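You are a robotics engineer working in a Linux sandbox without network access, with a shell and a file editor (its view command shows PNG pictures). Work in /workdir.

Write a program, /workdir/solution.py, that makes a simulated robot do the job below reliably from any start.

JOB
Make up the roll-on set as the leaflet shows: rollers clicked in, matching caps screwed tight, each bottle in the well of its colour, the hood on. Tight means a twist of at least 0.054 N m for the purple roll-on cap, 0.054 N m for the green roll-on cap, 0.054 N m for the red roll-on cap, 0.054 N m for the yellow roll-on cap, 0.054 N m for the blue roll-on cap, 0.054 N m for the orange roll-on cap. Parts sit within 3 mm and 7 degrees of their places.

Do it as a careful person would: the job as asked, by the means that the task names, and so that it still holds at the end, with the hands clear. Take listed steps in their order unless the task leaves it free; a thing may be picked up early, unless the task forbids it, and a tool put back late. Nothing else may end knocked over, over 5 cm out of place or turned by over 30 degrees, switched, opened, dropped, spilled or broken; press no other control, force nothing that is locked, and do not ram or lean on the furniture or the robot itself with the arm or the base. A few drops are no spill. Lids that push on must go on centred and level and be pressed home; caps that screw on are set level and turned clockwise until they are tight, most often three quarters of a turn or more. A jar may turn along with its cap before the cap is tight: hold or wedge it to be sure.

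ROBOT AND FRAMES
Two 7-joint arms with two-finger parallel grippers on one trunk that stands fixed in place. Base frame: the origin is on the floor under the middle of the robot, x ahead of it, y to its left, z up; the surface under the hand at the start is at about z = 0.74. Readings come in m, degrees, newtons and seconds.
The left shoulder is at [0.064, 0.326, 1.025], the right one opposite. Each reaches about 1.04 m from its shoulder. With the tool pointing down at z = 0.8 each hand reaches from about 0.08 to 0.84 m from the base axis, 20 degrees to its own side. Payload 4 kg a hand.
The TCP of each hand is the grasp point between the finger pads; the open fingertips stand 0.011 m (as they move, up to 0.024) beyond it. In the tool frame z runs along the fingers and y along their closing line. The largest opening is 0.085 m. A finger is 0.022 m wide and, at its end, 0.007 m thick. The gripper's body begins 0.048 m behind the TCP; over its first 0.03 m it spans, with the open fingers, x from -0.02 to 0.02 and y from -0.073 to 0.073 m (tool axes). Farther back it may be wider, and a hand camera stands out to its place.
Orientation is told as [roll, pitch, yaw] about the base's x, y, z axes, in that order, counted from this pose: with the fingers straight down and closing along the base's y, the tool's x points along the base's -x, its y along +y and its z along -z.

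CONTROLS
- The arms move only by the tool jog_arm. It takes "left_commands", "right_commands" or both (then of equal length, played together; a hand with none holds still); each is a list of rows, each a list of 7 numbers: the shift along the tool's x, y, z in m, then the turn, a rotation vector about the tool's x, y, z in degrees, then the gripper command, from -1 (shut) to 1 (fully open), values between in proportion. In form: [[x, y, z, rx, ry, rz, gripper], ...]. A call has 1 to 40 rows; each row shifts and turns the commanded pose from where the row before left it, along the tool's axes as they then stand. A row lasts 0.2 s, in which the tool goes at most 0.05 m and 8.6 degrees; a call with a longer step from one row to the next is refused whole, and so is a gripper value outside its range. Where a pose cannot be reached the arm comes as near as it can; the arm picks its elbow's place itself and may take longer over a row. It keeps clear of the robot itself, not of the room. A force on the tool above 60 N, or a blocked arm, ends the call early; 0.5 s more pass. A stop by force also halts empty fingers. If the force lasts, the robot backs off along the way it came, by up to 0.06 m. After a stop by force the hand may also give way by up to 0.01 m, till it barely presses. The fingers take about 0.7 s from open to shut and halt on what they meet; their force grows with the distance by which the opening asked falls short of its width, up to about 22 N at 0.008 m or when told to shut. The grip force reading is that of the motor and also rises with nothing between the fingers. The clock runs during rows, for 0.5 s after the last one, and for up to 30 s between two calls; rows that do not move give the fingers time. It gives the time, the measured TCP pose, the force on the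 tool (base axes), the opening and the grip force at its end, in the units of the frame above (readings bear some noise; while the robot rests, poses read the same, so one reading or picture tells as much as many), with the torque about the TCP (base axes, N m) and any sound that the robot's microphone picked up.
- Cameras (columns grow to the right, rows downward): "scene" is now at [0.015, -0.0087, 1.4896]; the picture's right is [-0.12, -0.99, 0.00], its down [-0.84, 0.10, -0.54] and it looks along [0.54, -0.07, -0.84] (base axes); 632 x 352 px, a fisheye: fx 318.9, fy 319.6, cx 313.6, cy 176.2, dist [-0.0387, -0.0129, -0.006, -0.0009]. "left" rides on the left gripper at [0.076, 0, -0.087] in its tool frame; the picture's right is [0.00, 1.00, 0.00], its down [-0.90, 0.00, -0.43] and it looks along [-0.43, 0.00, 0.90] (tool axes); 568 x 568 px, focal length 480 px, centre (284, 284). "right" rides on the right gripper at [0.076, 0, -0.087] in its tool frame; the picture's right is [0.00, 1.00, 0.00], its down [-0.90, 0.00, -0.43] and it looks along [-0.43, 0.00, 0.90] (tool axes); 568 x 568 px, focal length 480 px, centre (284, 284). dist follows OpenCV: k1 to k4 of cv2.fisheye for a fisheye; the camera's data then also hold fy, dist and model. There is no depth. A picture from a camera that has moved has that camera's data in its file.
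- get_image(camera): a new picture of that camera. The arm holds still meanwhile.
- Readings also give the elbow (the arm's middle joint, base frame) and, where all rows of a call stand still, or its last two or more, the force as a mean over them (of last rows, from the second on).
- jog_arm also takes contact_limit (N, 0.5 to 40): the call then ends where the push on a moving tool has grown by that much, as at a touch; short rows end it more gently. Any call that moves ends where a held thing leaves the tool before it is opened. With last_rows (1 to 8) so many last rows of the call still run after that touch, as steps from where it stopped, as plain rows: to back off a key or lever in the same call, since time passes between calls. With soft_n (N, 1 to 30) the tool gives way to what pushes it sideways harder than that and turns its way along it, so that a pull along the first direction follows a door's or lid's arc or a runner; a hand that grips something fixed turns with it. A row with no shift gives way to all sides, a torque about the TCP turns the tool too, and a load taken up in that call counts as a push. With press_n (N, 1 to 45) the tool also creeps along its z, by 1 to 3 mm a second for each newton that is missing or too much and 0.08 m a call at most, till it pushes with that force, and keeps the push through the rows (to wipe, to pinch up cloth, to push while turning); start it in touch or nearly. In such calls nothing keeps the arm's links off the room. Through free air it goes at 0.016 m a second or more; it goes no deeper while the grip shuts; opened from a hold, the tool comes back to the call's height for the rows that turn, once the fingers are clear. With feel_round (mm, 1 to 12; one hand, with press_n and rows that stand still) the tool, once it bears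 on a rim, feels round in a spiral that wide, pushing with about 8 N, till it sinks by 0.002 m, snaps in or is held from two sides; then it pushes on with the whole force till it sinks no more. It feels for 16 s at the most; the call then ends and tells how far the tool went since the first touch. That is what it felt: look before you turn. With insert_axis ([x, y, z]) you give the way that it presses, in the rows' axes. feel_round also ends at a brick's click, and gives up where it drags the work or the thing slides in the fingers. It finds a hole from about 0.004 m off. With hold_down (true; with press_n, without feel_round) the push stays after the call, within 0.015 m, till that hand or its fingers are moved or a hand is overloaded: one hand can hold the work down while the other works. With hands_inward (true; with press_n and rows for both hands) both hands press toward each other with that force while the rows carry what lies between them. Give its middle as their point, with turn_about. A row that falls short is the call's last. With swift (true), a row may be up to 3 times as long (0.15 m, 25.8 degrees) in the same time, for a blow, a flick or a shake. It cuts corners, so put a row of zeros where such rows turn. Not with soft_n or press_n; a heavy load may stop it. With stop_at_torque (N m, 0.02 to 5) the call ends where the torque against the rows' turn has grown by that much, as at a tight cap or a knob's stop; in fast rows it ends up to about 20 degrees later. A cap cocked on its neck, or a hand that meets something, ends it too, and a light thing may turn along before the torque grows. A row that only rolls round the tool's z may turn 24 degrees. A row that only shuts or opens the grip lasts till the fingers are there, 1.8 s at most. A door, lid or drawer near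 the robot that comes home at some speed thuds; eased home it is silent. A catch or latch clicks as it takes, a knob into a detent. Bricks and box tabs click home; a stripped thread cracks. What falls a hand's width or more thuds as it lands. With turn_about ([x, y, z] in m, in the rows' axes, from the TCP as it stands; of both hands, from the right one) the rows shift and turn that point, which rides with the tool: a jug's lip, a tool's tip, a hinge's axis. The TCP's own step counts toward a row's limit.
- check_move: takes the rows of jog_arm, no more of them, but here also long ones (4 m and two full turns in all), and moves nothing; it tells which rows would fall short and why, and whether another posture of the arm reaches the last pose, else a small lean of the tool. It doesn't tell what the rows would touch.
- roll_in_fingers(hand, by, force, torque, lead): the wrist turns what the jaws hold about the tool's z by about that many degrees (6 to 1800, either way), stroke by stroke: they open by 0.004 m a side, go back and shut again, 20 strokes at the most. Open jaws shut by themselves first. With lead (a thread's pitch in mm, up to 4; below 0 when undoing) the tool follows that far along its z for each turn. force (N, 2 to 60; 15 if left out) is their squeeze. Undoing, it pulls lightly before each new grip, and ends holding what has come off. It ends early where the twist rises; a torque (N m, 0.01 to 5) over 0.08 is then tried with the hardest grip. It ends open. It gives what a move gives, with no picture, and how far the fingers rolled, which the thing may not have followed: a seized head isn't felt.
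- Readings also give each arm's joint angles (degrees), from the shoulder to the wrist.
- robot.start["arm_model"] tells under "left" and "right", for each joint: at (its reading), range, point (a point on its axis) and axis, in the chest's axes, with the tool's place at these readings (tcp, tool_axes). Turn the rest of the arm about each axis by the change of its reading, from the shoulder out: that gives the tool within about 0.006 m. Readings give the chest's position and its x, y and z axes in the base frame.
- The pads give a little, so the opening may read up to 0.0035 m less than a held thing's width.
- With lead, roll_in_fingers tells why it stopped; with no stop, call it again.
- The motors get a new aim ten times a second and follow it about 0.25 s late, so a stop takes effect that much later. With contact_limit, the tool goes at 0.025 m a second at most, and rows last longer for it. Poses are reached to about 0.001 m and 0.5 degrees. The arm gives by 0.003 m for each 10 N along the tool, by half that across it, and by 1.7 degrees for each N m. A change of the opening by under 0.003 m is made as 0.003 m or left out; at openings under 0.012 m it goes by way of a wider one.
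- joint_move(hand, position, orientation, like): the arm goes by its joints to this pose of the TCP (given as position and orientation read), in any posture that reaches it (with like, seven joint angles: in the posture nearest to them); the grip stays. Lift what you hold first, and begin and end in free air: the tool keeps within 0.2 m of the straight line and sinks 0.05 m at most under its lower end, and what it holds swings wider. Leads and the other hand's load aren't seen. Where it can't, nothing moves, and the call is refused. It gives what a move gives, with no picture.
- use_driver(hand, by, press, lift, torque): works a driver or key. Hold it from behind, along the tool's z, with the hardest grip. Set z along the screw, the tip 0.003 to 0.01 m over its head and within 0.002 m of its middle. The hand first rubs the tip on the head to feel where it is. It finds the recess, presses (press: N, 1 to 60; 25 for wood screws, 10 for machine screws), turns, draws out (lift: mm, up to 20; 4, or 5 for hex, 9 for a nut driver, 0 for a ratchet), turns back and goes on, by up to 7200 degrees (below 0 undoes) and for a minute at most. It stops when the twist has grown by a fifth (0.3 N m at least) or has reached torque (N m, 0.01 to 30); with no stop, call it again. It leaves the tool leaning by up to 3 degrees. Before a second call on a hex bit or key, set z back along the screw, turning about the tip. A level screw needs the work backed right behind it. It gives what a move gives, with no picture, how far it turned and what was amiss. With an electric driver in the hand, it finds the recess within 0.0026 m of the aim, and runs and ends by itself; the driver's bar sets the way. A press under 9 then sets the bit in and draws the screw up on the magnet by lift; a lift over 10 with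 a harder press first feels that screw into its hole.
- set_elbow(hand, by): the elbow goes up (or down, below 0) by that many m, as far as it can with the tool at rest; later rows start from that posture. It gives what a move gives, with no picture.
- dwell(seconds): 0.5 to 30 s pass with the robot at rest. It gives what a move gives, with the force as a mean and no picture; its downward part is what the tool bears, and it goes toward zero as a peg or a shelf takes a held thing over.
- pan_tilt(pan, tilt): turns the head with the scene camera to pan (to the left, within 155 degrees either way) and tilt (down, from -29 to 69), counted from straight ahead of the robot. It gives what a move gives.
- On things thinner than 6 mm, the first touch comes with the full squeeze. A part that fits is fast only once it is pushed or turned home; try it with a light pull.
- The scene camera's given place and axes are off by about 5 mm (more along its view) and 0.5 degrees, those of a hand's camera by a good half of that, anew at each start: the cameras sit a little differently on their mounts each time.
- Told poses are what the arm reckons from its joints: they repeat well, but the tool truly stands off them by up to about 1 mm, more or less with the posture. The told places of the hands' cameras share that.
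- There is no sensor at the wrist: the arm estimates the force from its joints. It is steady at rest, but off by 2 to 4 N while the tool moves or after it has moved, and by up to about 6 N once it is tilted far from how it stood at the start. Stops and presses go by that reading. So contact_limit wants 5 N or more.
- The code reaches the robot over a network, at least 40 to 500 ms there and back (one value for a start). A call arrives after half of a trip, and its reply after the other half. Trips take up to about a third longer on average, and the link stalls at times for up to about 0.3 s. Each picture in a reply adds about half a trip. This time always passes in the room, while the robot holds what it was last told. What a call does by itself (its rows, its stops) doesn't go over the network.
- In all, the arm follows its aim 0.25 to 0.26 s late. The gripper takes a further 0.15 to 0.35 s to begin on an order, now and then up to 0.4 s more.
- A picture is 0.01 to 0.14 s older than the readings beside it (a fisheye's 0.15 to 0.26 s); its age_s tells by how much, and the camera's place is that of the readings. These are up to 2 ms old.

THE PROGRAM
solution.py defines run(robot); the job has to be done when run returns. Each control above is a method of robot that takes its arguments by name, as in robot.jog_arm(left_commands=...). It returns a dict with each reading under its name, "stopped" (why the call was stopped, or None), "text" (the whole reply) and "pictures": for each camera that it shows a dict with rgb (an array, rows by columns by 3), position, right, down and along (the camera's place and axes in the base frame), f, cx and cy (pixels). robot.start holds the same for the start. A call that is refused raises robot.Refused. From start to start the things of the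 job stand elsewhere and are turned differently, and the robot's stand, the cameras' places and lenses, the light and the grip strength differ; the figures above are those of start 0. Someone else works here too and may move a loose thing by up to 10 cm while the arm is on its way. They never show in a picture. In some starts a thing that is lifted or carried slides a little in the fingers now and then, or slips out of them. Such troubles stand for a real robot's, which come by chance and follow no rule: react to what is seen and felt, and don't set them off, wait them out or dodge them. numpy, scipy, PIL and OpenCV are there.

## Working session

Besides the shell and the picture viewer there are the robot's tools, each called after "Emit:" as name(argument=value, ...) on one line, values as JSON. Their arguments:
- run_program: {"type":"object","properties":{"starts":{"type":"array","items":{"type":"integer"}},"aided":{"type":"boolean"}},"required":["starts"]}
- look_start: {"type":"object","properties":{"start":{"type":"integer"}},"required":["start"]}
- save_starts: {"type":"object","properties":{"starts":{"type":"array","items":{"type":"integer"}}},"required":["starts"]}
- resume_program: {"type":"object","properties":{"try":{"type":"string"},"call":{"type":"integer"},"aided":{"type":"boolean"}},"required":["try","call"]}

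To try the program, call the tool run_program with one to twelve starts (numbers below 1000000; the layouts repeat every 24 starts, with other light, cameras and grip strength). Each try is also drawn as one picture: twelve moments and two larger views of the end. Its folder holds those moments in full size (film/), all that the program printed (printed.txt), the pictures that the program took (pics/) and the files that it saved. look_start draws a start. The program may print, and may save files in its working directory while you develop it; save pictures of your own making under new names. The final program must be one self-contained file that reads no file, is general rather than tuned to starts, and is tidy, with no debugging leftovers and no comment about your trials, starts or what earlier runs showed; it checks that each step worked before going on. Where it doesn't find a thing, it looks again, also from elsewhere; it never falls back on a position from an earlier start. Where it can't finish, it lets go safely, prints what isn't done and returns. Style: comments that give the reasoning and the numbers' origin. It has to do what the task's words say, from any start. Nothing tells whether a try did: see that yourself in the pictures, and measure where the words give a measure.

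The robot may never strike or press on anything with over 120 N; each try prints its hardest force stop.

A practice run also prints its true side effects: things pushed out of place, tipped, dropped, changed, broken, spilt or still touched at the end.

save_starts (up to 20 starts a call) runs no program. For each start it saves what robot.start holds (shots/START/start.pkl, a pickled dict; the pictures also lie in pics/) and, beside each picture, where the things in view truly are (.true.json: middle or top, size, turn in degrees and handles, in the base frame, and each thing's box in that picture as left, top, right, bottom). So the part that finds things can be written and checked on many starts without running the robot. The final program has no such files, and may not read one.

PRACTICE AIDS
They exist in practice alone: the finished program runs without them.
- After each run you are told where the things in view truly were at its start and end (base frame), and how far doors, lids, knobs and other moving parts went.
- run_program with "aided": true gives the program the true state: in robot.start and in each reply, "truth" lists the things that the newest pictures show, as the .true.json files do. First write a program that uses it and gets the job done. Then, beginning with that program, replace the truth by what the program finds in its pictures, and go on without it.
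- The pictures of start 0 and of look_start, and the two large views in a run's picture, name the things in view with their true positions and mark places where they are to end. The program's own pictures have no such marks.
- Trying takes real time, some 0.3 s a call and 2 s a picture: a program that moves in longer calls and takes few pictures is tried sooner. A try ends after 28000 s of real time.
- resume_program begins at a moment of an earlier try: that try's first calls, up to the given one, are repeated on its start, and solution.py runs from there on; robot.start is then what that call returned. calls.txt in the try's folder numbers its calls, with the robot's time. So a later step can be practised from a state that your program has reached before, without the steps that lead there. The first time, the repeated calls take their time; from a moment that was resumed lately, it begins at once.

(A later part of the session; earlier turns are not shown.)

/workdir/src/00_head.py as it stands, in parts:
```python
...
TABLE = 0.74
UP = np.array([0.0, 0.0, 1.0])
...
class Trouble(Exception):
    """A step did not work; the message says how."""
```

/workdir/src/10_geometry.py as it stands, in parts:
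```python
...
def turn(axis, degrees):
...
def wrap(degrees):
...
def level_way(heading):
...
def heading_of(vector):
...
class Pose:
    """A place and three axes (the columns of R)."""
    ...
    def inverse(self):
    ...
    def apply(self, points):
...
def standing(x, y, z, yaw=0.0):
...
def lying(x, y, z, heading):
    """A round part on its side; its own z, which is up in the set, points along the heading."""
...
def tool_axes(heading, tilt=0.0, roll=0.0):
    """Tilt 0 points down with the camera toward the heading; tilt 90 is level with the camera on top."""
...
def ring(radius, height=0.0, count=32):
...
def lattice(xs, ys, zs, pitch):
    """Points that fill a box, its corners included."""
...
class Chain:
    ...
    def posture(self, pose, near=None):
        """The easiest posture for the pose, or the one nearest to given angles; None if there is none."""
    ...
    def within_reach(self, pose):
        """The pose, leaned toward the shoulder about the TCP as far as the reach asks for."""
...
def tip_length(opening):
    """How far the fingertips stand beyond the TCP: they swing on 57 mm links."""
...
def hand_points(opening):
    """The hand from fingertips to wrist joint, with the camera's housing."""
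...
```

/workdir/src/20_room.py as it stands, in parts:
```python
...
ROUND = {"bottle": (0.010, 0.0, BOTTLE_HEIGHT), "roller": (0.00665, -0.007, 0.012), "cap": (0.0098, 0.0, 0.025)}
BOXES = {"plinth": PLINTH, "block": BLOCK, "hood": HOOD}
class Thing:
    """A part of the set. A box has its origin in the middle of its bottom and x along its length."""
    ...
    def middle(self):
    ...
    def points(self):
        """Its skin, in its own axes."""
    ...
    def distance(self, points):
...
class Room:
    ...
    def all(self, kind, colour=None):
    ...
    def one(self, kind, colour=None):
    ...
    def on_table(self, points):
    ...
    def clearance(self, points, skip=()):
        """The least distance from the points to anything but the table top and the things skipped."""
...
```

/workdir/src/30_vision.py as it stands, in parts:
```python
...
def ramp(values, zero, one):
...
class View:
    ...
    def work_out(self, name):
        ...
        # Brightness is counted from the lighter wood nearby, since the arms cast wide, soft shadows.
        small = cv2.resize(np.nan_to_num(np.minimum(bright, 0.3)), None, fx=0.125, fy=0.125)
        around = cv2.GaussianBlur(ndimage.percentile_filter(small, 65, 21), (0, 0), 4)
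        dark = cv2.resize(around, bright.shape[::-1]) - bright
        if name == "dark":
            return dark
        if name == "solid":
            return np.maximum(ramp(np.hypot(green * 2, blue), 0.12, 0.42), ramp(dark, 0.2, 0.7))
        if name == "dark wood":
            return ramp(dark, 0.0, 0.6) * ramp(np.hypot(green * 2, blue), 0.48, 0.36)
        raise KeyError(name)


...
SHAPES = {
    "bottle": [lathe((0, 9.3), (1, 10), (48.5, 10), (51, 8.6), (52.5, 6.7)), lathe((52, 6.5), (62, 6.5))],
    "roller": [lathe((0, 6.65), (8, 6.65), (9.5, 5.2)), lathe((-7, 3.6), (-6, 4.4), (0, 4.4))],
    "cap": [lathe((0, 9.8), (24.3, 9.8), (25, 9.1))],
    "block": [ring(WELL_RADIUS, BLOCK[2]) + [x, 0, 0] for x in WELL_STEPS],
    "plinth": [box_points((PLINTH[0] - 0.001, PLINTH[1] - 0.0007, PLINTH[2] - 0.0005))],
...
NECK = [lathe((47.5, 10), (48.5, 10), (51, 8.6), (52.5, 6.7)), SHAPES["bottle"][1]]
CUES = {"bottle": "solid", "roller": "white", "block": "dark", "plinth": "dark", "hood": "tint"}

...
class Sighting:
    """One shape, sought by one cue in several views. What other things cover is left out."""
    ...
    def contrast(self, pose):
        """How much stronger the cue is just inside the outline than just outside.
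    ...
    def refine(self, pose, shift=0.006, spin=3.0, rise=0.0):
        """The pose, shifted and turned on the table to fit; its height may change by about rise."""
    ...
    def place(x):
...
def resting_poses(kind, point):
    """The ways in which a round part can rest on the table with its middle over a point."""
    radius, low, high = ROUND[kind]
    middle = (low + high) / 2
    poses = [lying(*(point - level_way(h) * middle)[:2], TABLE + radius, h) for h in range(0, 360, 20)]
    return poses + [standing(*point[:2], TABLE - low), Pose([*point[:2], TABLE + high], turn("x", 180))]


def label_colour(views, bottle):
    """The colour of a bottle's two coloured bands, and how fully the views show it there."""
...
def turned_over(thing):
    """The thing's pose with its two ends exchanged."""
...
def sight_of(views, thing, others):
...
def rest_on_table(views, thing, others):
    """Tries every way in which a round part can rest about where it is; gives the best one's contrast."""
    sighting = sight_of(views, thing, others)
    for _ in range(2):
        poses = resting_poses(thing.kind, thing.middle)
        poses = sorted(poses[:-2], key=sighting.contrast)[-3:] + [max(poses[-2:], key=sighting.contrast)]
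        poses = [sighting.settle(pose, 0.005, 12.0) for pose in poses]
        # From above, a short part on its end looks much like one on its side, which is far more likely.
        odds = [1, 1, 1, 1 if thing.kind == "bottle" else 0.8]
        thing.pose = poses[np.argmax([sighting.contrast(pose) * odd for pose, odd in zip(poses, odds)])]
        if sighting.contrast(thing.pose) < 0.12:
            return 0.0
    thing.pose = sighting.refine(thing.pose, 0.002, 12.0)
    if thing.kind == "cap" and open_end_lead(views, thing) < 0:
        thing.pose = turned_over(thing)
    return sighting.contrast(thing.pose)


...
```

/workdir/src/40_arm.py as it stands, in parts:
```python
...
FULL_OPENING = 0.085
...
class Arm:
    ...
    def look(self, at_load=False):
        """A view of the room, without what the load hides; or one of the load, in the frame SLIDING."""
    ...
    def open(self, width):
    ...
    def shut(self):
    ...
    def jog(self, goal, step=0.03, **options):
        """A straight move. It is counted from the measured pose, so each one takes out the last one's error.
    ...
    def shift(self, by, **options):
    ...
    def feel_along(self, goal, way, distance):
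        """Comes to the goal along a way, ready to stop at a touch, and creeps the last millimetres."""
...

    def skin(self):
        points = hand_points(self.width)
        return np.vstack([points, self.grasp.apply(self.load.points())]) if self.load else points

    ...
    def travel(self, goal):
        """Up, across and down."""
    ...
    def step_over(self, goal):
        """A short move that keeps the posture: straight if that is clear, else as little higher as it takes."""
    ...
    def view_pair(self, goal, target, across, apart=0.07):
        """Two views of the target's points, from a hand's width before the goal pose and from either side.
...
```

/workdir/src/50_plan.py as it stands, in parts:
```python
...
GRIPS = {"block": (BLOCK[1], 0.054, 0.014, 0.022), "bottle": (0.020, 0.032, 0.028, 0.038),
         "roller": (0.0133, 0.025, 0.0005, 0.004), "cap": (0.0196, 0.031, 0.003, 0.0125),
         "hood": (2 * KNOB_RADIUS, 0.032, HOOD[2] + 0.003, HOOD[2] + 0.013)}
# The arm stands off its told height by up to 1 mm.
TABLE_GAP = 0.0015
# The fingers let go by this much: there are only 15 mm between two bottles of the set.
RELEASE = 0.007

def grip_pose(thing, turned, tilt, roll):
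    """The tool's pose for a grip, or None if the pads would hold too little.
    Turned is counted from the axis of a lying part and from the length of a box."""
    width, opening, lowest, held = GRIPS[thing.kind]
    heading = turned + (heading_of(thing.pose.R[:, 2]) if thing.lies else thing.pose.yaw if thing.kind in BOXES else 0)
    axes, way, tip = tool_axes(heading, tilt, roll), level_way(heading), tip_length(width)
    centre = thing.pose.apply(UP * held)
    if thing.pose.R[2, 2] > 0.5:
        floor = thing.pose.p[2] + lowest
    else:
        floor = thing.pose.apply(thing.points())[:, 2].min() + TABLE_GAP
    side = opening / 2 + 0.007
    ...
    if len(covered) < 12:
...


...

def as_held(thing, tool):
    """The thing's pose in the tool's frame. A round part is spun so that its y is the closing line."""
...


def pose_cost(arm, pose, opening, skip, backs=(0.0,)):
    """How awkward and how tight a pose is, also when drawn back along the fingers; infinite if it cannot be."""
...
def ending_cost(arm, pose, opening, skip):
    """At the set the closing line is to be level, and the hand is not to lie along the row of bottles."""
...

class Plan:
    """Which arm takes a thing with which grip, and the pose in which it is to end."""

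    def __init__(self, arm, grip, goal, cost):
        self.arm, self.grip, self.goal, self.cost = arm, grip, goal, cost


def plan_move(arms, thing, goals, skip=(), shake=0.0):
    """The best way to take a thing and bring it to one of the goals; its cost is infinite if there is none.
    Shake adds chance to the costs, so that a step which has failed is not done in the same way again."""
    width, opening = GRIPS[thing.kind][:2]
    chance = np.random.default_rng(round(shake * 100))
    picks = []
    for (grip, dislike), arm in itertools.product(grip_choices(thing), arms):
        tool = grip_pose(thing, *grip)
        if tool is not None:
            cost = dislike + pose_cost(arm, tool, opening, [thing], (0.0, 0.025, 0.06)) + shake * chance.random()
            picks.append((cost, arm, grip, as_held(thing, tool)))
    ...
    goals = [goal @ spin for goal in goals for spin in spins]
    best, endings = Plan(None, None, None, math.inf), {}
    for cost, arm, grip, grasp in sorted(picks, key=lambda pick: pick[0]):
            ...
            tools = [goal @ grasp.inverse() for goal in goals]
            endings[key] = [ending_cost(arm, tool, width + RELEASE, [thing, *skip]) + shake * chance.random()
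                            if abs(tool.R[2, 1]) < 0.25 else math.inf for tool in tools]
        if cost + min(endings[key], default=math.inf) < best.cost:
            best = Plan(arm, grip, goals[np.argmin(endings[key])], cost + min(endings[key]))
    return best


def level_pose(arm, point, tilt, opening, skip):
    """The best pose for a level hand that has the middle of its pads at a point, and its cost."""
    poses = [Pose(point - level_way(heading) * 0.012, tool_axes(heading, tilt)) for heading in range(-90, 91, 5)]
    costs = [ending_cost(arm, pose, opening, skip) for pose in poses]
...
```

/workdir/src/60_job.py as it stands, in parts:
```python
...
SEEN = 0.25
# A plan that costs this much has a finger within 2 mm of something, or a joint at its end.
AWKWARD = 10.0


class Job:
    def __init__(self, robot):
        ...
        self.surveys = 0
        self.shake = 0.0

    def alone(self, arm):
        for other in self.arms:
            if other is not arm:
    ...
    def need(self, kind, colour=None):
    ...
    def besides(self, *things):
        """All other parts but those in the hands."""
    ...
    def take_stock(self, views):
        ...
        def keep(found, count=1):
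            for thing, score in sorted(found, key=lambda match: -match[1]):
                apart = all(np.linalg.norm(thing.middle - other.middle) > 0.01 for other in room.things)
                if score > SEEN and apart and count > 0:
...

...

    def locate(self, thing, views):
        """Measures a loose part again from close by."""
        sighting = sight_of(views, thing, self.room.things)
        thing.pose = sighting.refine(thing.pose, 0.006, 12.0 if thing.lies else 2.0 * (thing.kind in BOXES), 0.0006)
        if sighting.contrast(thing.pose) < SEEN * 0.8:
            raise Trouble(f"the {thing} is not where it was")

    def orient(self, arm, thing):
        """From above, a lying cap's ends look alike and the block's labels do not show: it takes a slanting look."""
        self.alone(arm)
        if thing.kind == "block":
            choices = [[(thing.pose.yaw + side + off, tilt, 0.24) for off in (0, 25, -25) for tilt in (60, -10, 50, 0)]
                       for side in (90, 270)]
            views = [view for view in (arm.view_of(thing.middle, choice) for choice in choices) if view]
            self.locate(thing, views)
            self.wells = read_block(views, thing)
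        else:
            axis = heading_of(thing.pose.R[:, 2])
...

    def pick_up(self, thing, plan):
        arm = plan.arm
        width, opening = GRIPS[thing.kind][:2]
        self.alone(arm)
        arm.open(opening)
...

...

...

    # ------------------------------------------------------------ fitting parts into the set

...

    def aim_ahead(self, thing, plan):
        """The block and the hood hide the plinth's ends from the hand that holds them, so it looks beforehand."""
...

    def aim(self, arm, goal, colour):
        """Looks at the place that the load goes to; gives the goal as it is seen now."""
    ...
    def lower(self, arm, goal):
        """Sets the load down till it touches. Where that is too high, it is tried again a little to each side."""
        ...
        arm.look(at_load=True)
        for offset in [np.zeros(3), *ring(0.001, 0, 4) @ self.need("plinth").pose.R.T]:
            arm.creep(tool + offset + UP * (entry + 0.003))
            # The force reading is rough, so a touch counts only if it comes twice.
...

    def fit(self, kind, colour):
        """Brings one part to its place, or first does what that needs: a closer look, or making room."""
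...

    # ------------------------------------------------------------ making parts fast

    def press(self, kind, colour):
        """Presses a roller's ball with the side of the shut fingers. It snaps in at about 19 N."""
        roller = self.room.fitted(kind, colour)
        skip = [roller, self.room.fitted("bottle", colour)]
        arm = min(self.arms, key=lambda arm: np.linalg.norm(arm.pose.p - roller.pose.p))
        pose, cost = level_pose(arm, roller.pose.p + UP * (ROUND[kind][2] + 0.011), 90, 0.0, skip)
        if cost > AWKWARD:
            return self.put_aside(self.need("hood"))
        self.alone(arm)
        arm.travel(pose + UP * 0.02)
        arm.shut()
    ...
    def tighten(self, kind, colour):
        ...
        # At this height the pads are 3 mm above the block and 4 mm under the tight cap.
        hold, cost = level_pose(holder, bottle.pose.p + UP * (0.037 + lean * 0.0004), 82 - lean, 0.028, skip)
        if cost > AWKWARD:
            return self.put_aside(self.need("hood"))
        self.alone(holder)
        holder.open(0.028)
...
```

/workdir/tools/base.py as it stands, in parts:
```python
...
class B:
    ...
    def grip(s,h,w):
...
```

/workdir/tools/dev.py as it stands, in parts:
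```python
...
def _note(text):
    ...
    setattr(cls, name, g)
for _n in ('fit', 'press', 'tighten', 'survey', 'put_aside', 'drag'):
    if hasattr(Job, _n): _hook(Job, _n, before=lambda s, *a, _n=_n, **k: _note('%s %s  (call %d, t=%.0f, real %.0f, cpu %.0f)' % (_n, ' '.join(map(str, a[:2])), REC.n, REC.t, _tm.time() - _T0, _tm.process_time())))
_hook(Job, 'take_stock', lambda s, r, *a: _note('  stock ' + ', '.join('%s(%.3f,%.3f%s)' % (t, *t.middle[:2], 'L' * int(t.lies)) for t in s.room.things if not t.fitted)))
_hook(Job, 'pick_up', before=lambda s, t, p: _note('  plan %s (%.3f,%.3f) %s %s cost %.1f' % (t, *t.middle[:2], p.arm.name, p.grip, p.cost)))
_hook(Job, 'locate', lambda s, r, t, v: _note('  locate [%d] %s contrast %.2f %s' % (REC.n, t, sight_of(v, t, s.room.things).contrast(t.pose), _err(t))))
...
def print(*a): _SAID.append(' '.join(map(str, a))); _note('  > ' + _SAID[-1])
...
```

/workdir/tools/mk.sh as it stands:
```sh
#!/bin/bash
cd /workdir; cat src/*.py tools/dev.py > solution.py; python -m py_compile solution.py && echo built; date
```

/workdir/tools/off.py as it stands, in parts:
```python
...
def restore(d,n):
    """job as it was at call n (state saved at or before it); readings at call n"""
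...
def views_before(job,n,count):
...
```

View /tmp/m.png

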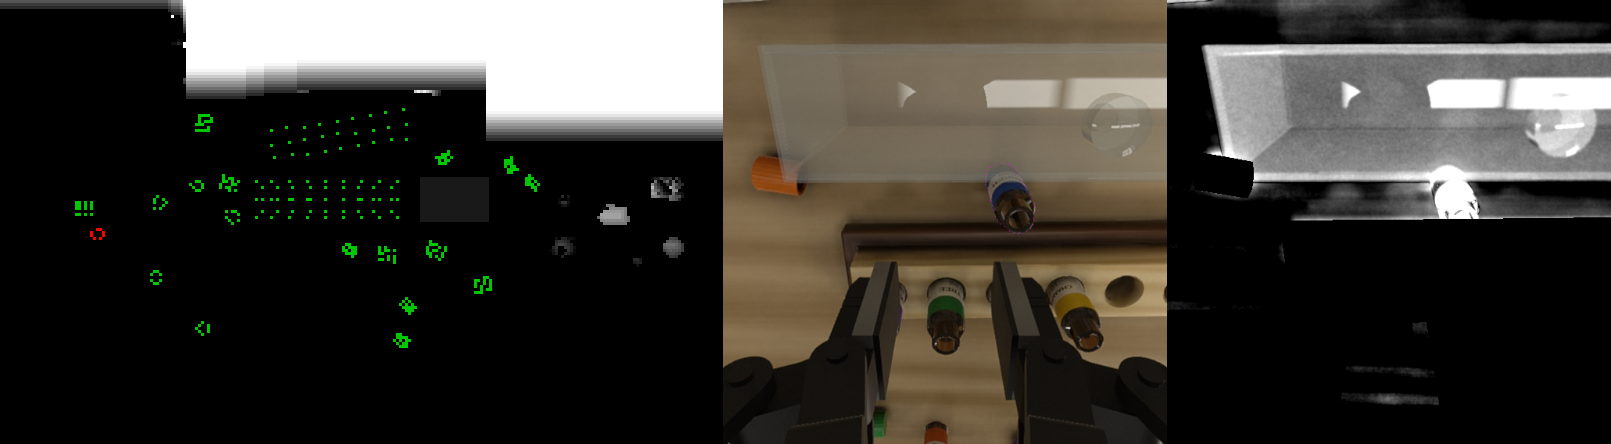

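```bash
cd /workdir; python - <<'E'
import re
def sub(path, pairs):
    s=open(path).read()
    for a,b in pairs:
        assert s.count(a)==1, (path,a,s.count(a))
        s=s.replace(a,b)
    open(path,'w').write(s)
sub('src/30_vision.py',[
('''        if name == "dark wood":
''','''        if name == "walnut":
            # The plinth is 0.5 darker and 0.1 redder than the table; its recess's walls are to count no more.
            return (ramp(dark, 0.0, 0.6) + ramp(cv2.GaussianBlur(green, (0, 0), 0.8), 0.0, -0.12)) / 2
        if name == "dark wood":
'''),
('"plinth": "dark", "hood": "tint"}','"plinth": "walnut", "hood": "tint"}'),
('''    return poses + [standing(*point[:2], TABLE - low), Pose([*point[:2], TABLE + high], turn("x", 180))]
''','''    ends = [standing(*point[:2], TABLE - low), Pose([*point[:2], TABLE + high], turn("x", 180))]
    return poses, ends if kind == "cap" else ends[:1]
'''),
('''    """The ways in which a round part can rest on the table with its middle over a point."""''',
 '''    """The ways in which a round part can rest with its middle over a point: on its side, and on an end."""'''),
('''        poses = resting_poses(thing.kind, thing.middle)
        poses = sorted(poses[:-2], key=sighting.contrast)[-3:] + [max(poses[-2:], key=sighting.contrast)]
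''','''        sides, ends = resting_poses(thing.kind, thing.middle)
        poses = sorted(sides, key=sighting.contrast)[-3:] + ends[:1]
'''),
])
s=open('src/30_vision.py').read()
s=s.replace('''    ends = [standing(*point[:2], TABLE - low), Pose([*point[:2], TABLE + high], turn("x", 180))]
    return poses, ends if kind == "cap" else ends[:1]
''','''    return poses, standing(*point[:2], TABLE - low)
''').replace('sides, ends = resting_poses','sides, upright = resting_poses').replace('[-3:] + ends[:1]','[-3:] + [upright]').replace('on its side, and on an end."""','on its side, and upright."""')
open('src/30_vision.py','w').write(s)

s=open('src/50_plan.py').read()
a=s.index('def grip_pose'); b=s.index('def as_held')
s=s[:a]+'''class Grip:
    """A way to take a thing. Turned is counted from the axis of a lying part and from the length of a box.
    A lying part that is taken by its ends cannot go into the set like that, but it can be fetched."""

    def __init__(self, thing, turned, tilt, roll=0):
        self.thing, self.turned, self.tilt, self.roll = thing, turned, tilt, roll
        self.width, self.opening, self.lowest, self.held = GRIPS[thing.kind]
        self.by_ends = thing.lies and turned % 180 != 0
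        if self.by_ends:
            _, low, high = ROUND[thing.kind]
            self.width, self.opening, self.held = high - low, high - low + 0.012, (low + high) / 2

    def pose(self):
        """The tool's pose for the thing as it is now, or None if the pads would hold less than 6 mm of it."""
        thing = self.thing
        heading = self.turned + (heading_of(thing.pose.R[:, 2]) if thing.lies else thing.pose.yaw * (thing.kind in BOXES))
        axes, way, tip = tool_axes(heading, self.tilt, self.roll), level_way(heading), tip_length(self.width)
        centre = thing.pose.apply(UP * self.held)
        if thing.pose.R[2, 2] > 0.5:
            floor = thing.pose.p[2] + self.lowest
        else:
            floor = thing.pose.apply(thing.points())[:, 2].min() + TABLE_GAP
        side = self.opening / 2 + 0.007
        corner = (lattice((-0.011, 0.011), (-side, side), (tip, tip), 1.0) @ axes[2]).min()
        tcp = centre - axes[:, 2] * (centre[2] + corner - floor) / axes[2, 2]
        # The stretch of a level line through the held place that the pads cover.
        along = np.arange(-0.04, 0.04, 0.0005)
        line = (centre + np.outer(along, way) - tcp) @ axes
        covered = along[(abs(line[:, 0]) <= 0.011) & (line[:, 2] < tip - 0.001)]
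        if len(covered) < 12:
            return None
        tcp = tcp - way * covered.mean()
        if thing.lies and not self.by_ends:
            tcp = tcp + thing.pose.R[:, 2] * max(0, self.lowest - self.held + np.ptp(covered) / 2)
        return Pose(tcp, axes)


def grip_choices(thing):
    """Grips, and how little each is liked. A lying part is best taken leaning toward its top:
    when it is set upright, the hand then points a little down and clears the table."""
    if thing.lies:
        for turned, lean, roll in itertools.product((0, 180), (-40, -30, -20, -12, -5, 0, 10, 20, 30, 40), (0, 5, -5, 9, -9)):
            yield Grip(thing, turned, lean if turned == 0 else -lean, roll), ((lean + 12) / 12) ** 2 + (roll / 3) ** 2
        for turned, tilt, roll in itertools.product((90, 270), range(-40, 41, 10), (0, 5, -5)):
            yield Grip(thing, turned, tilt, roll), 4 + (tilt / 15) ** 2 + (roll / 3) ** 2
    elif thing.kind == "block":
        for turned, tilt in itertools.product((0, 180), range(-40, 41, 10)):
            yield Grip(thing, turned, tilt), (tilt / 15) ** 2
    else:
        for turned, tilt in itertools.product(range(0, 360, 15), range(0, 61, 10)):
            yield Grip(thing, turned, tilt), (tilt / 15) ** 2


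'''+s[b:]
open('src/50_plan.py','w').write(s)
sub('src/50_plan.py',[
('''    width, opening = GRIPS[thing.kind][:2]
    chance''','''    chance'''),
('tool = grip_pose(thing, *grip)','tool = grip.pose()'),
('pose_cost(arm, tool, opening, [thing], (0.0','pose_cost(arm, tool, grip.opening, [thing], (0.0'),
('ending_cost(arm, tool, width + RELEASE,','ending_cost(arm, tool, grip.width + RELEASE,'),
])
E
grep -n "grip_pose\|plan.grip\|\"dark\", " src/60_job.py
```

```text
59:        sighting = Sighting(facing(views, plinth.middle, 4), SHAPES["plinth"], "dark", self.besides(plinth))
156:        tool = grip_pose(thing, *plan.grip)
158:        tool = grip_pose(thing, *plan.grip)
235:        tool = plan.goal @ as_held(thing, grip_pose(thing, *plan.grip)).inverse()
237:        plan.goal = self.align_set(plan.arm, hover, SHAPES["plinth"], "dark", plinth.pose, self.besides(plinth)) @ plan.goal
244:            return self.align_set(arm, tool, WELL, "dark", goal, [t for t in room.all("bottle") if t.fitted]) @ goal
246:            return self.align_set(arm, tool, NECK, "dark", room.fitted("bottle", colour).pose, room.all("roller", colour)) @ goal
249:        if Sighting(views, SHAPES["plinth"], "dark", self.besides(plinth)).contrast(plinth.pose) < SEEN * 0.6:
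```

```bash
cd /workdir; cat > /tmp/ed.py <<'E'
def sub(path, pairs):
    path='/workdir/'+path; s=open(path).read()
    for a,b in pairs:
        assert s.count(a)==1, (path,a,s.count(a))
        s=s.replace(a,b)
    open(path,'w').write(s)
def between(path, a, b, new):
    path='/workdir/'+path; s=open(path).read(); i=s.index(a); j=s.index(b,i+1) if b else len(s)
    open(path,'w').write(s[:i]+new+s[j:])
E
python - <<'E'
exec(open('/tmp/ed.py').read())
J='src/60_job.py'
sub(J,[
('SHAPES["plinth"], "dark", self.besides(plinth))\n        found','SHAPES["plinth"], "walnut", self.besides(plinth))\n        found'),
('tool = plan.goal @ as_held(thing, grip_pose(thing, *plan.grip)).inverse()','tool = plan.goal @ as_held(plan.thing, plan.grip.pose()).inverse()'),
('def aim_ahead(self, thing, plan):','def aim_ahead(self, plan):'),
('hover, SHAPES["plinth"], "dark", plinth.pose','hover, SHAPES["plinth"], "walnut", plinth.pose'),
('Sighting(views, SHAPES["plinth"], "dark", self.besides(plinth)).contrast','Sighting(views, SHAPES["plinth"], "walnut", self.besides(plinth)).contrast'),
('''AWKWARD = 10.0
''','''AWKWARD = 10.0
# What it costs to move a thing twice.
DETOUR = 4.0
'''),
('''        self.shake = 0.0
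''','''        self.shake = 0.0
        # Places where a close look did not find the part that was thought to be there.
        self.doubts = []
'''),
('''            for thing, score in sorted(found, key=lambda match: -match[1]):
''','''            def trust(match):
                return match[1] * 0.6 ** sum(np.linalg.norm(match[0].middle - place) < 0.01 for place in self.doubts)

            for thing, score in sorted(found, key=trust, reverse=True):
'''),
])
between(J,'    def locate(','    def orient(','''    def locate(self, thing, views):
        """Measures a loose part again from close by, where a roller's ends are told apart more surely."""
        sighting = sight_of(views, thing, self.room.things)
        poses = [thing.pose, turned_over(thing)] if thing.kind == "roller" and thing.lies else [thing.pose]
        spin = 12.0 if thing.lies else 2.0 * (thing.kind in BOXES)
        found = max((sighting.refine(pose, 0.006, spin, 0.0006) for pose in poses), key=sighting.contrast)
        seen = sighting.contrast(found) > SEEN * 0.8
        if thing.kind == "bottle" and not seen:
            # In front of the plinth or behind the hood its outline is weak, but its label still shows.
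            colour, shown = label_colour(views, Thing("bottle", found))
            seen = colour == thing.colour and shown > 0.35
        if not seen:
            self.doubts.append(thing.middle)
            raise Trouble(f"the {thing} is not where it was")
        thing.pose = found

''')
between(J,'    def pick_up(','    # ------------------------------------------------------------ fitting','''    def pick_up(self, plan):
        """Takes the plan's thing; false if it turns out to lie another way than was planned for."""
        arm, grip, thing = plan.arm, plan.grip, plan.thing
        self.alone(arm)
        arm.open(grip.opening)
        planned = grip.pose()
        self.locate(thing, arm.view_pair(planned, thing.pose.apply(np.vstack(SHAPES[thing.kind])), planned.R[:, 1]))
        tool = grip.pose()
        if tool.R[:, 1] @ planned.R[:, 1] < math.cos(math.radians(15)):
            return False
        arm.step_over(tool + -0.06 * tool.R[:, 2])
        arm.feel_along(tool, tool.R[:, 2], 0.03)
        if thing.lies:
            # An error in height would become one sideways when the part is set upright.
            thing.pose = thing.pose + UP * (arm.feel_table() + ROUND[thing.kind][0] - thing.pose.p[2])
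            tool = grip.pose()
            arm.jog(tool)
        arm.shut()
        if abs(arm.width - grip.width) > 0.003:
            raise Trouble(f"the fingers did not get the {thing}")
        # The pads square the part and bring it to their middle.
        grasp = as_held(thing, tool) + tool.R.T @ (tool.p - arm.pose.p) * [1, 0, 1]
        arm.load, arm.grasp, arm.taken_at, arm.held_width = thing, grasp, arm.pose, arm.width
        arm.look(at_load=True)
        arm.shift(UP * 0.03, step=0.01)
        return True

    def let_go(self, arm):
        arm.open(min(FULL_OPENING, arm.width + RELEASE))
        arm.jog(arm.chain.within_reach(arm.pose + -0.05 * arm.pose.R[:, 2]), step=0.01)

    def put_down(self, arm, tool):
        """Sets the load on the table, with the tool at about this pose; it may have slid down in the fingers."""
        arm.travel(arm.chain.within_reach(tool + UP * 0.03))
        for _ in range(2):
            arm.jog(tool + -0.002 * UP, step=0.003, contact_limit=6)
        self.let_go(arm)

    def free_places(self, thing):
        """Roomy poses on the table: for the hood out of the hands' way to the set, for the rest well within reach."""
        room = self.room
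        lane = self.need("plinth").pose.apply(lattice((-0.16, 0.16), (-0.4, 0.0), (0.02, 0.02), 0.04))
        places = []
        for (x, y, _), heading in itertools.product(lattice((0.36, 0.72), (-0.44, 0.36), (0, 0), 0.04), (0, 45, 90, -45)):
            if thing.kind in ("roller", "cap"):
                pose = lying(x, y, TABLE + ROUND[thing.kind][0], heading)
            else:
                pose = standing(x, y, TABLE, heading)
            points = pose.apply(thing.points())
            if all(room.on_table(points + 0.04 * way) for way in ring(1.0, 0, 4)):
                worth = min(room.clearance(points, [thing]), 0.07)
                if thing.kind == "hood":
                    worth += min(Thing("hood", pose).distance(lane).min(), 0.06) - 0.01 * np.linalg.norm(pose.p - thing.pose.p)
                else:
                    worth -= 0.1 * abs(x - 0.5) + 0.02 * abs(y)
                places.append((worth, pose))
        best = [pose for _, pose in sorted(places, key=lambda place: -place[0])[:12]]
        return best + [Pose(pose.p, turn("z", 180) @ pose.R) for pose in best]

    def plan_aside(self, thing):
        plan = plan_move(self.arms, thing, self.free_places(thing), (), self.shake)
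        plan.aside = True
        return plan

    def put_aside(self, plan):
        if self.pick_up(plan):
            self.put_down(plan.arm, plan.goal @ plan.arm.grasp.inverse())

    def make_room(self, cost, cost_of_step, beside=()):
        """Moves the hood, or a loose part beside the given things, if an awkward step gets easier by that;
        tells whether it did."""
        if cost < AWKWARD:
            return False
        room, best = self.room, None
        for thing in [thing for thing in room.things if not thing.fitted]:
            gaps = [np.linalg.norm(thing.middle - other.middle) for other in beside if other is not thing]
            if thing.kind == "hood" or min(gaps, default=1) < 0.07:
                room.things.remove(thing)
                without = cost_of_step() + DETOUR
                room.things.append(thing)
                if without < cost:
                    plan = self.plan_aside(thing)
                    if without + plan.cost < cost:
                        best, cost = plan, without + plan.cost
        if best:
            self.put_aside(best)
        return best is not None

''')
between(J,'    def fit(','    # ------------------------------------------------------------ making','''    def plan_fit(self, things, goals, skip):
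        """The easiest way to bring one of the things to its place, if need be by way of a roomy spot."""
        best = Plan()
        for thing in things:
            if best.cost > DETOUR:
                best = min(best, plan_move(self.arms, thing, goals, skip, self.shake))
        for thing in things:
            if best.cost > AWKWARD:
                aside = self.plan_aside(thing)
                if aside.cost < best.cost:
                    place, thing.pose = thing.pose, aside.goal
                    aside.cost += DETOUR + plan_move(self.arms, thing, goals, skip, self.shake).cost
                    thing.pose = place
                    best = min(best, aside)
        return best

    def fit(self, kind, colour):
        """Brings one part to its place, or first does what that needs: a closer look, or making room."""
        room, seat = self.room, self.seat(kind, colour)
        goals = [seat, seat @ standing(0, 0, 0, 180)] if kind == "hood" else [seat]
        below = [thing for thing in room.things if thing.fitted and (thing.colour == colour or kind in BOXES)]
        things = [thing for thing in room.all(kind) if not thing.fitted and thing.colour in (None, colour)]
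        if not things:
            raise Trouble(f"the {Thing(kind, None, colour)} is nowhere to be seen")
        if not things[0].oriented and (kind == "block" or kind == "cap" and things[0].lies):
            self.orient(self.arms[int(things[0].middle[1] < 0)], things[0])
        plan = self.plan_fit(things, goals, below)
        if kind != "hood" and self.make_room(plan.cost, lambda: self.plan_fit(things, goals, below).cost, things):
            return
        if plan.cost == math.inf:
            raise Trouble(f"no hand can bring the {things[0]} to its place")
        if plan.aside:
            return self.put_aside(plan)
        if kind in BOXES:
            self.aim_ahead(plan)
        if self.pick_up(plan):
            goal, snaps, thing = self.aim(plan.arm, plan.goal, colour), self.link.snaps, plan.thing
            self.lower(plan.arm, goal)
            self.let_go(plan.arm)
            thing.pose, thing.colour, thing.fitted = goal, colour, True
            thing.fast = kind == "roller" and self.link.snaps > snaps

''')
sub(J,[
('''        for offset in [np.zeros(3), *ring(0.001, 0, 4) @ self.need("plinth").pose.R.T]:
''','''        along, across = self.need("plinth").pose.R.T[:2] * 0.0012
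        for offset in (0 * across, across, -across, along, -along):
'''),
('''        arm = min(self.arms, key=lambda arm: np.linalg.norm(arm.pose.p - roller.pose.p))
        pose, cost = level_pose(arm, roller.pose.p + UP * (ROUND[kind][2] + 0.011), 90, 0.0, skip)
        if cost > AWKWARD:
            return self.put_aside(self.need("hood"))
        self.alone(arm)
''','''        arm = min(self.arms, key=lambda arm: np.linalg.norm(arm.pose.p - roller.pose.p))
        pose = self.level_pose(arm, roller.pose.p + UP * (ROUND[kind][2] + 0.011), 90, 0.0, skip)
        self.alone(arm)
'''),
('''        hold, cost = level_pose(holder, bottle.pose.p + UP * (0.037 + lean * 0.0004), 82 - lean, 0.028, skip)
        if cost > AWKWARD:
            return self.put_aside(self.need("hood"))
''','''        hold = self.level_pose(holder, bottle.pose.p + UP * (0.037 + lean * 0.0004), 82 - lean, 0.028, skip)
'''),
('''    def press(self, kind, colour):
''','''    def level_pose(self, arm, point, tilt, opening, skip):
        """The best pose for a level hand that has the middle of its pads at a point; room is made for it if need be."""
        poses = [Pose(point - level_way(heading) * 0.012, tool_axes(heading, tilt)) for heading in range(-90, 91, 5)]

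        def costs():
            return [ending_cost(arm, pose, opening, skip) for pose in poses]

        self.make_room(min(costs()), lambda: min(costs()))
        if min(costs()) == math.inf:
            raise Trouble(f"the {arm.name} hand does not get at the set")
        return poses[np.argmin(costs())]

    def press(self, kind, colour):
'''),
])
P='src/50_plan.py'
between(P,'\n\ndef level_pose',None,'')
between(P,'class Plan:','def plan_move','''class Plan:
    """Which arm takes a thing with which grip, and the pose in which it is to end. The cheaper plan is the lesser."""

    def __init__(self, cost=math.inf, arm=None, grip=None, goal=None):
        self.cost, self.arm, self.grip, self.goal = cost, arm, grip, goal
        self.thing = grip and grip.thing
        self.aside = False

    def __lt__(self, other):
        return self.cost < other.cost


''')
sub(P,[('Plan(None, None, None, math.inf), {}','Plan(), {}'),
('Plan(arm, grip, goals[np.argmin(endings[key])], cost + min(endings[key]))','Plan(cost + min(endings[key]), arm, grip, goals[np.argmin(endings[key])])'),
('''# The arm stands off its told height by up to 1 mm.
TABLE_GAP = 0.0015''','''# The arm comes to a height within 1 mm.
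TABLE_GAP = 0.001'''),
])
sub('src/40_arm.py',[('''    def skin(self):
''','''    def feel_table(self):
        """Touches the table with the fingertips and gives its height as the arm reckons it.
        The force reading is rough, so the touch is made twice."""
        goal = self.pose + -0.008 * UP
        for _ in range(2):
            self.jog(goal, step=0.001, contact_limit=5)
        height = self.pose.apply(hand_points(self.width))[:, 2].min()
        if abs(height - TABLE) > 0.004:
            raise Trouble(f"the {self.name} hand does not feel the table")
        return height

    def skin(self):
''')])
sub('tools/dev.py',[
("for _n in ('fit', 'press', 'tighten', 'survey', 'put_aside', 'drag'):","for _n in ('fit', 'press', 'tighten', 'survey'):"),
("before=lambda s, t, p: _note('  plan %s (%.3f,%.3f) %s %s cost %.1f' % (t, *t.middle[:2], p.arm.name, p.grip, p.cost)))",
 "before=lambda s, p: _note('  plan%s %s (%.3f,%.3f) %s %s cost %.1f' % (' ASIDE (%.2f,%.2f)' % tuple(p.goal.p[:2]) if p.aside else '', p.thing, *p.thing.middle[:2], p.arm.name, (p.grip.turned, p.grip.tilt, p.grip.roll), p.cost)))\n_hook(Arm, 'feel_table', lambda s, r: _note('  table [%d] %.1f (vision %.1f)' % (REC.n, 1000 * (r - TABLE), _LAST[0])))\n_LAST = [0]\n_hook(Job, 'locate', lambda s, r, t, v: _LAST.__setitem__(0, 1000 * (t.pose.p[2] - TABLE - ROUND[t.kind][0] * t.lies) if t.kind in ROUND else 0))"),
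])
E
tools/mk.sh; cat > /tmp/d2.py <<'E'
exec(open('/workdir/tools/off.py').read())
def pl(p): return 'none' if p.cost==math.inf else '%s %s %s (%d,%d,%d) cost %.1f goal %s'%('ASIDE' if p.aside else '',p.thing,p.arm.name,p.grip.turned,p.grip.tilt,p.grip.roll,p.cost,p.goal.p)
if __name__=='__main__':
  job=restore('020_start10',480); V=views_before(job,480,2); th=job.room.one('bottle','blue'); print(label_colour(V,th))
  for d,n in (('020_start10',887),('020_start2',859)):
    job=restore(d,n); job.put_aside=lambda p: print('  put aside',pl(p)); job.pick_up=lambda p: print('  pick',pl(p))
    t0=time.time()
    try: job.fit('roller','orange')
    except Trouble as e: print(e)
    print(time.time()-t0,[(t.middle,heading_of(t.pose.R[:,2])) for t in job.room.all('roller') if not t.fitted])
E
OMP_NUM_THREADS=1 python /tmp/d2.py
```

```text
built
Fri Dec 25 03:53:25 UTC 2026
('blue', np.float64(0.5532463034492868))
  put aside ASIDE roller right (270,-10,0) cost 8.8 goal [0.52   0.12   0.7467]
5.358158588409424 [(array([ 0.5793, -0.2429,  0.7467]), 38.291618546072826)]
no hand can bring the roller to its place
4.378676176071167 [(array([ 0.7198, -0.1079,  0.7467]), -59.82668572439404)]
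```

```bash
cd /workdir; cat > /tmp/d3.py <<'E'
exec(open('/tmp/d2.py').read().split("if __name__")[0])
job=restore('020_start2',859); room=job.room; th=[t for t in room.all('roller') if not t.fitted][0]; P=room.one('plinth').pose
print(P.inverse().apply(th.middle), wrap(heading_of(th.pose.R[:,2])-P.yaw), P.inverse().apply(room.one('hood').middle))
h=room.one('hood'); print('hood',pl(job.plan_aside(h))); room.things.remove(h)
out=[]
for g,dis in grip_choices(th):
    t=g.pose()
    if t is None: continue
    pts=np.vstack([t.apply(hand_points(g.opening)-UP*b) for b in (0,0.025,0.06)])
    out.append((round(1000*room.clearance(pts,[th]),1),g.turned,g.tilt,g.roll,job.arms[1].chain.posture(t) is not None))
print(sorted(out)[::-1][:8])
E
OMP_NUM_THREADS=1 python /tmp/d3.py
```

```text
[0.0667 0.0428 0.0066] 30.31783699565713 [0.0129 0.0875 0.045 ]
hood ASIDE hood right (120,10,0) cost 0.6 goal [ 0.44 -0.4   0.74]
[(np.float64(-3.2), 270, 40, 0, False), (np.float64(-3.2), 270, 30, -5, False), (np.float64(-3.2), 90, -30, 5, False), (np.float64(-3.2), 90, -40, 0, False), (np.float64(-3.4), 270, 40, -5, False), (np.float64(-3.4), 90, -40, 5, False), (np.float64(-3.5), 270, 40, 5, False), (np.float64(-3.5), 90, -40, -5, False)]
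```

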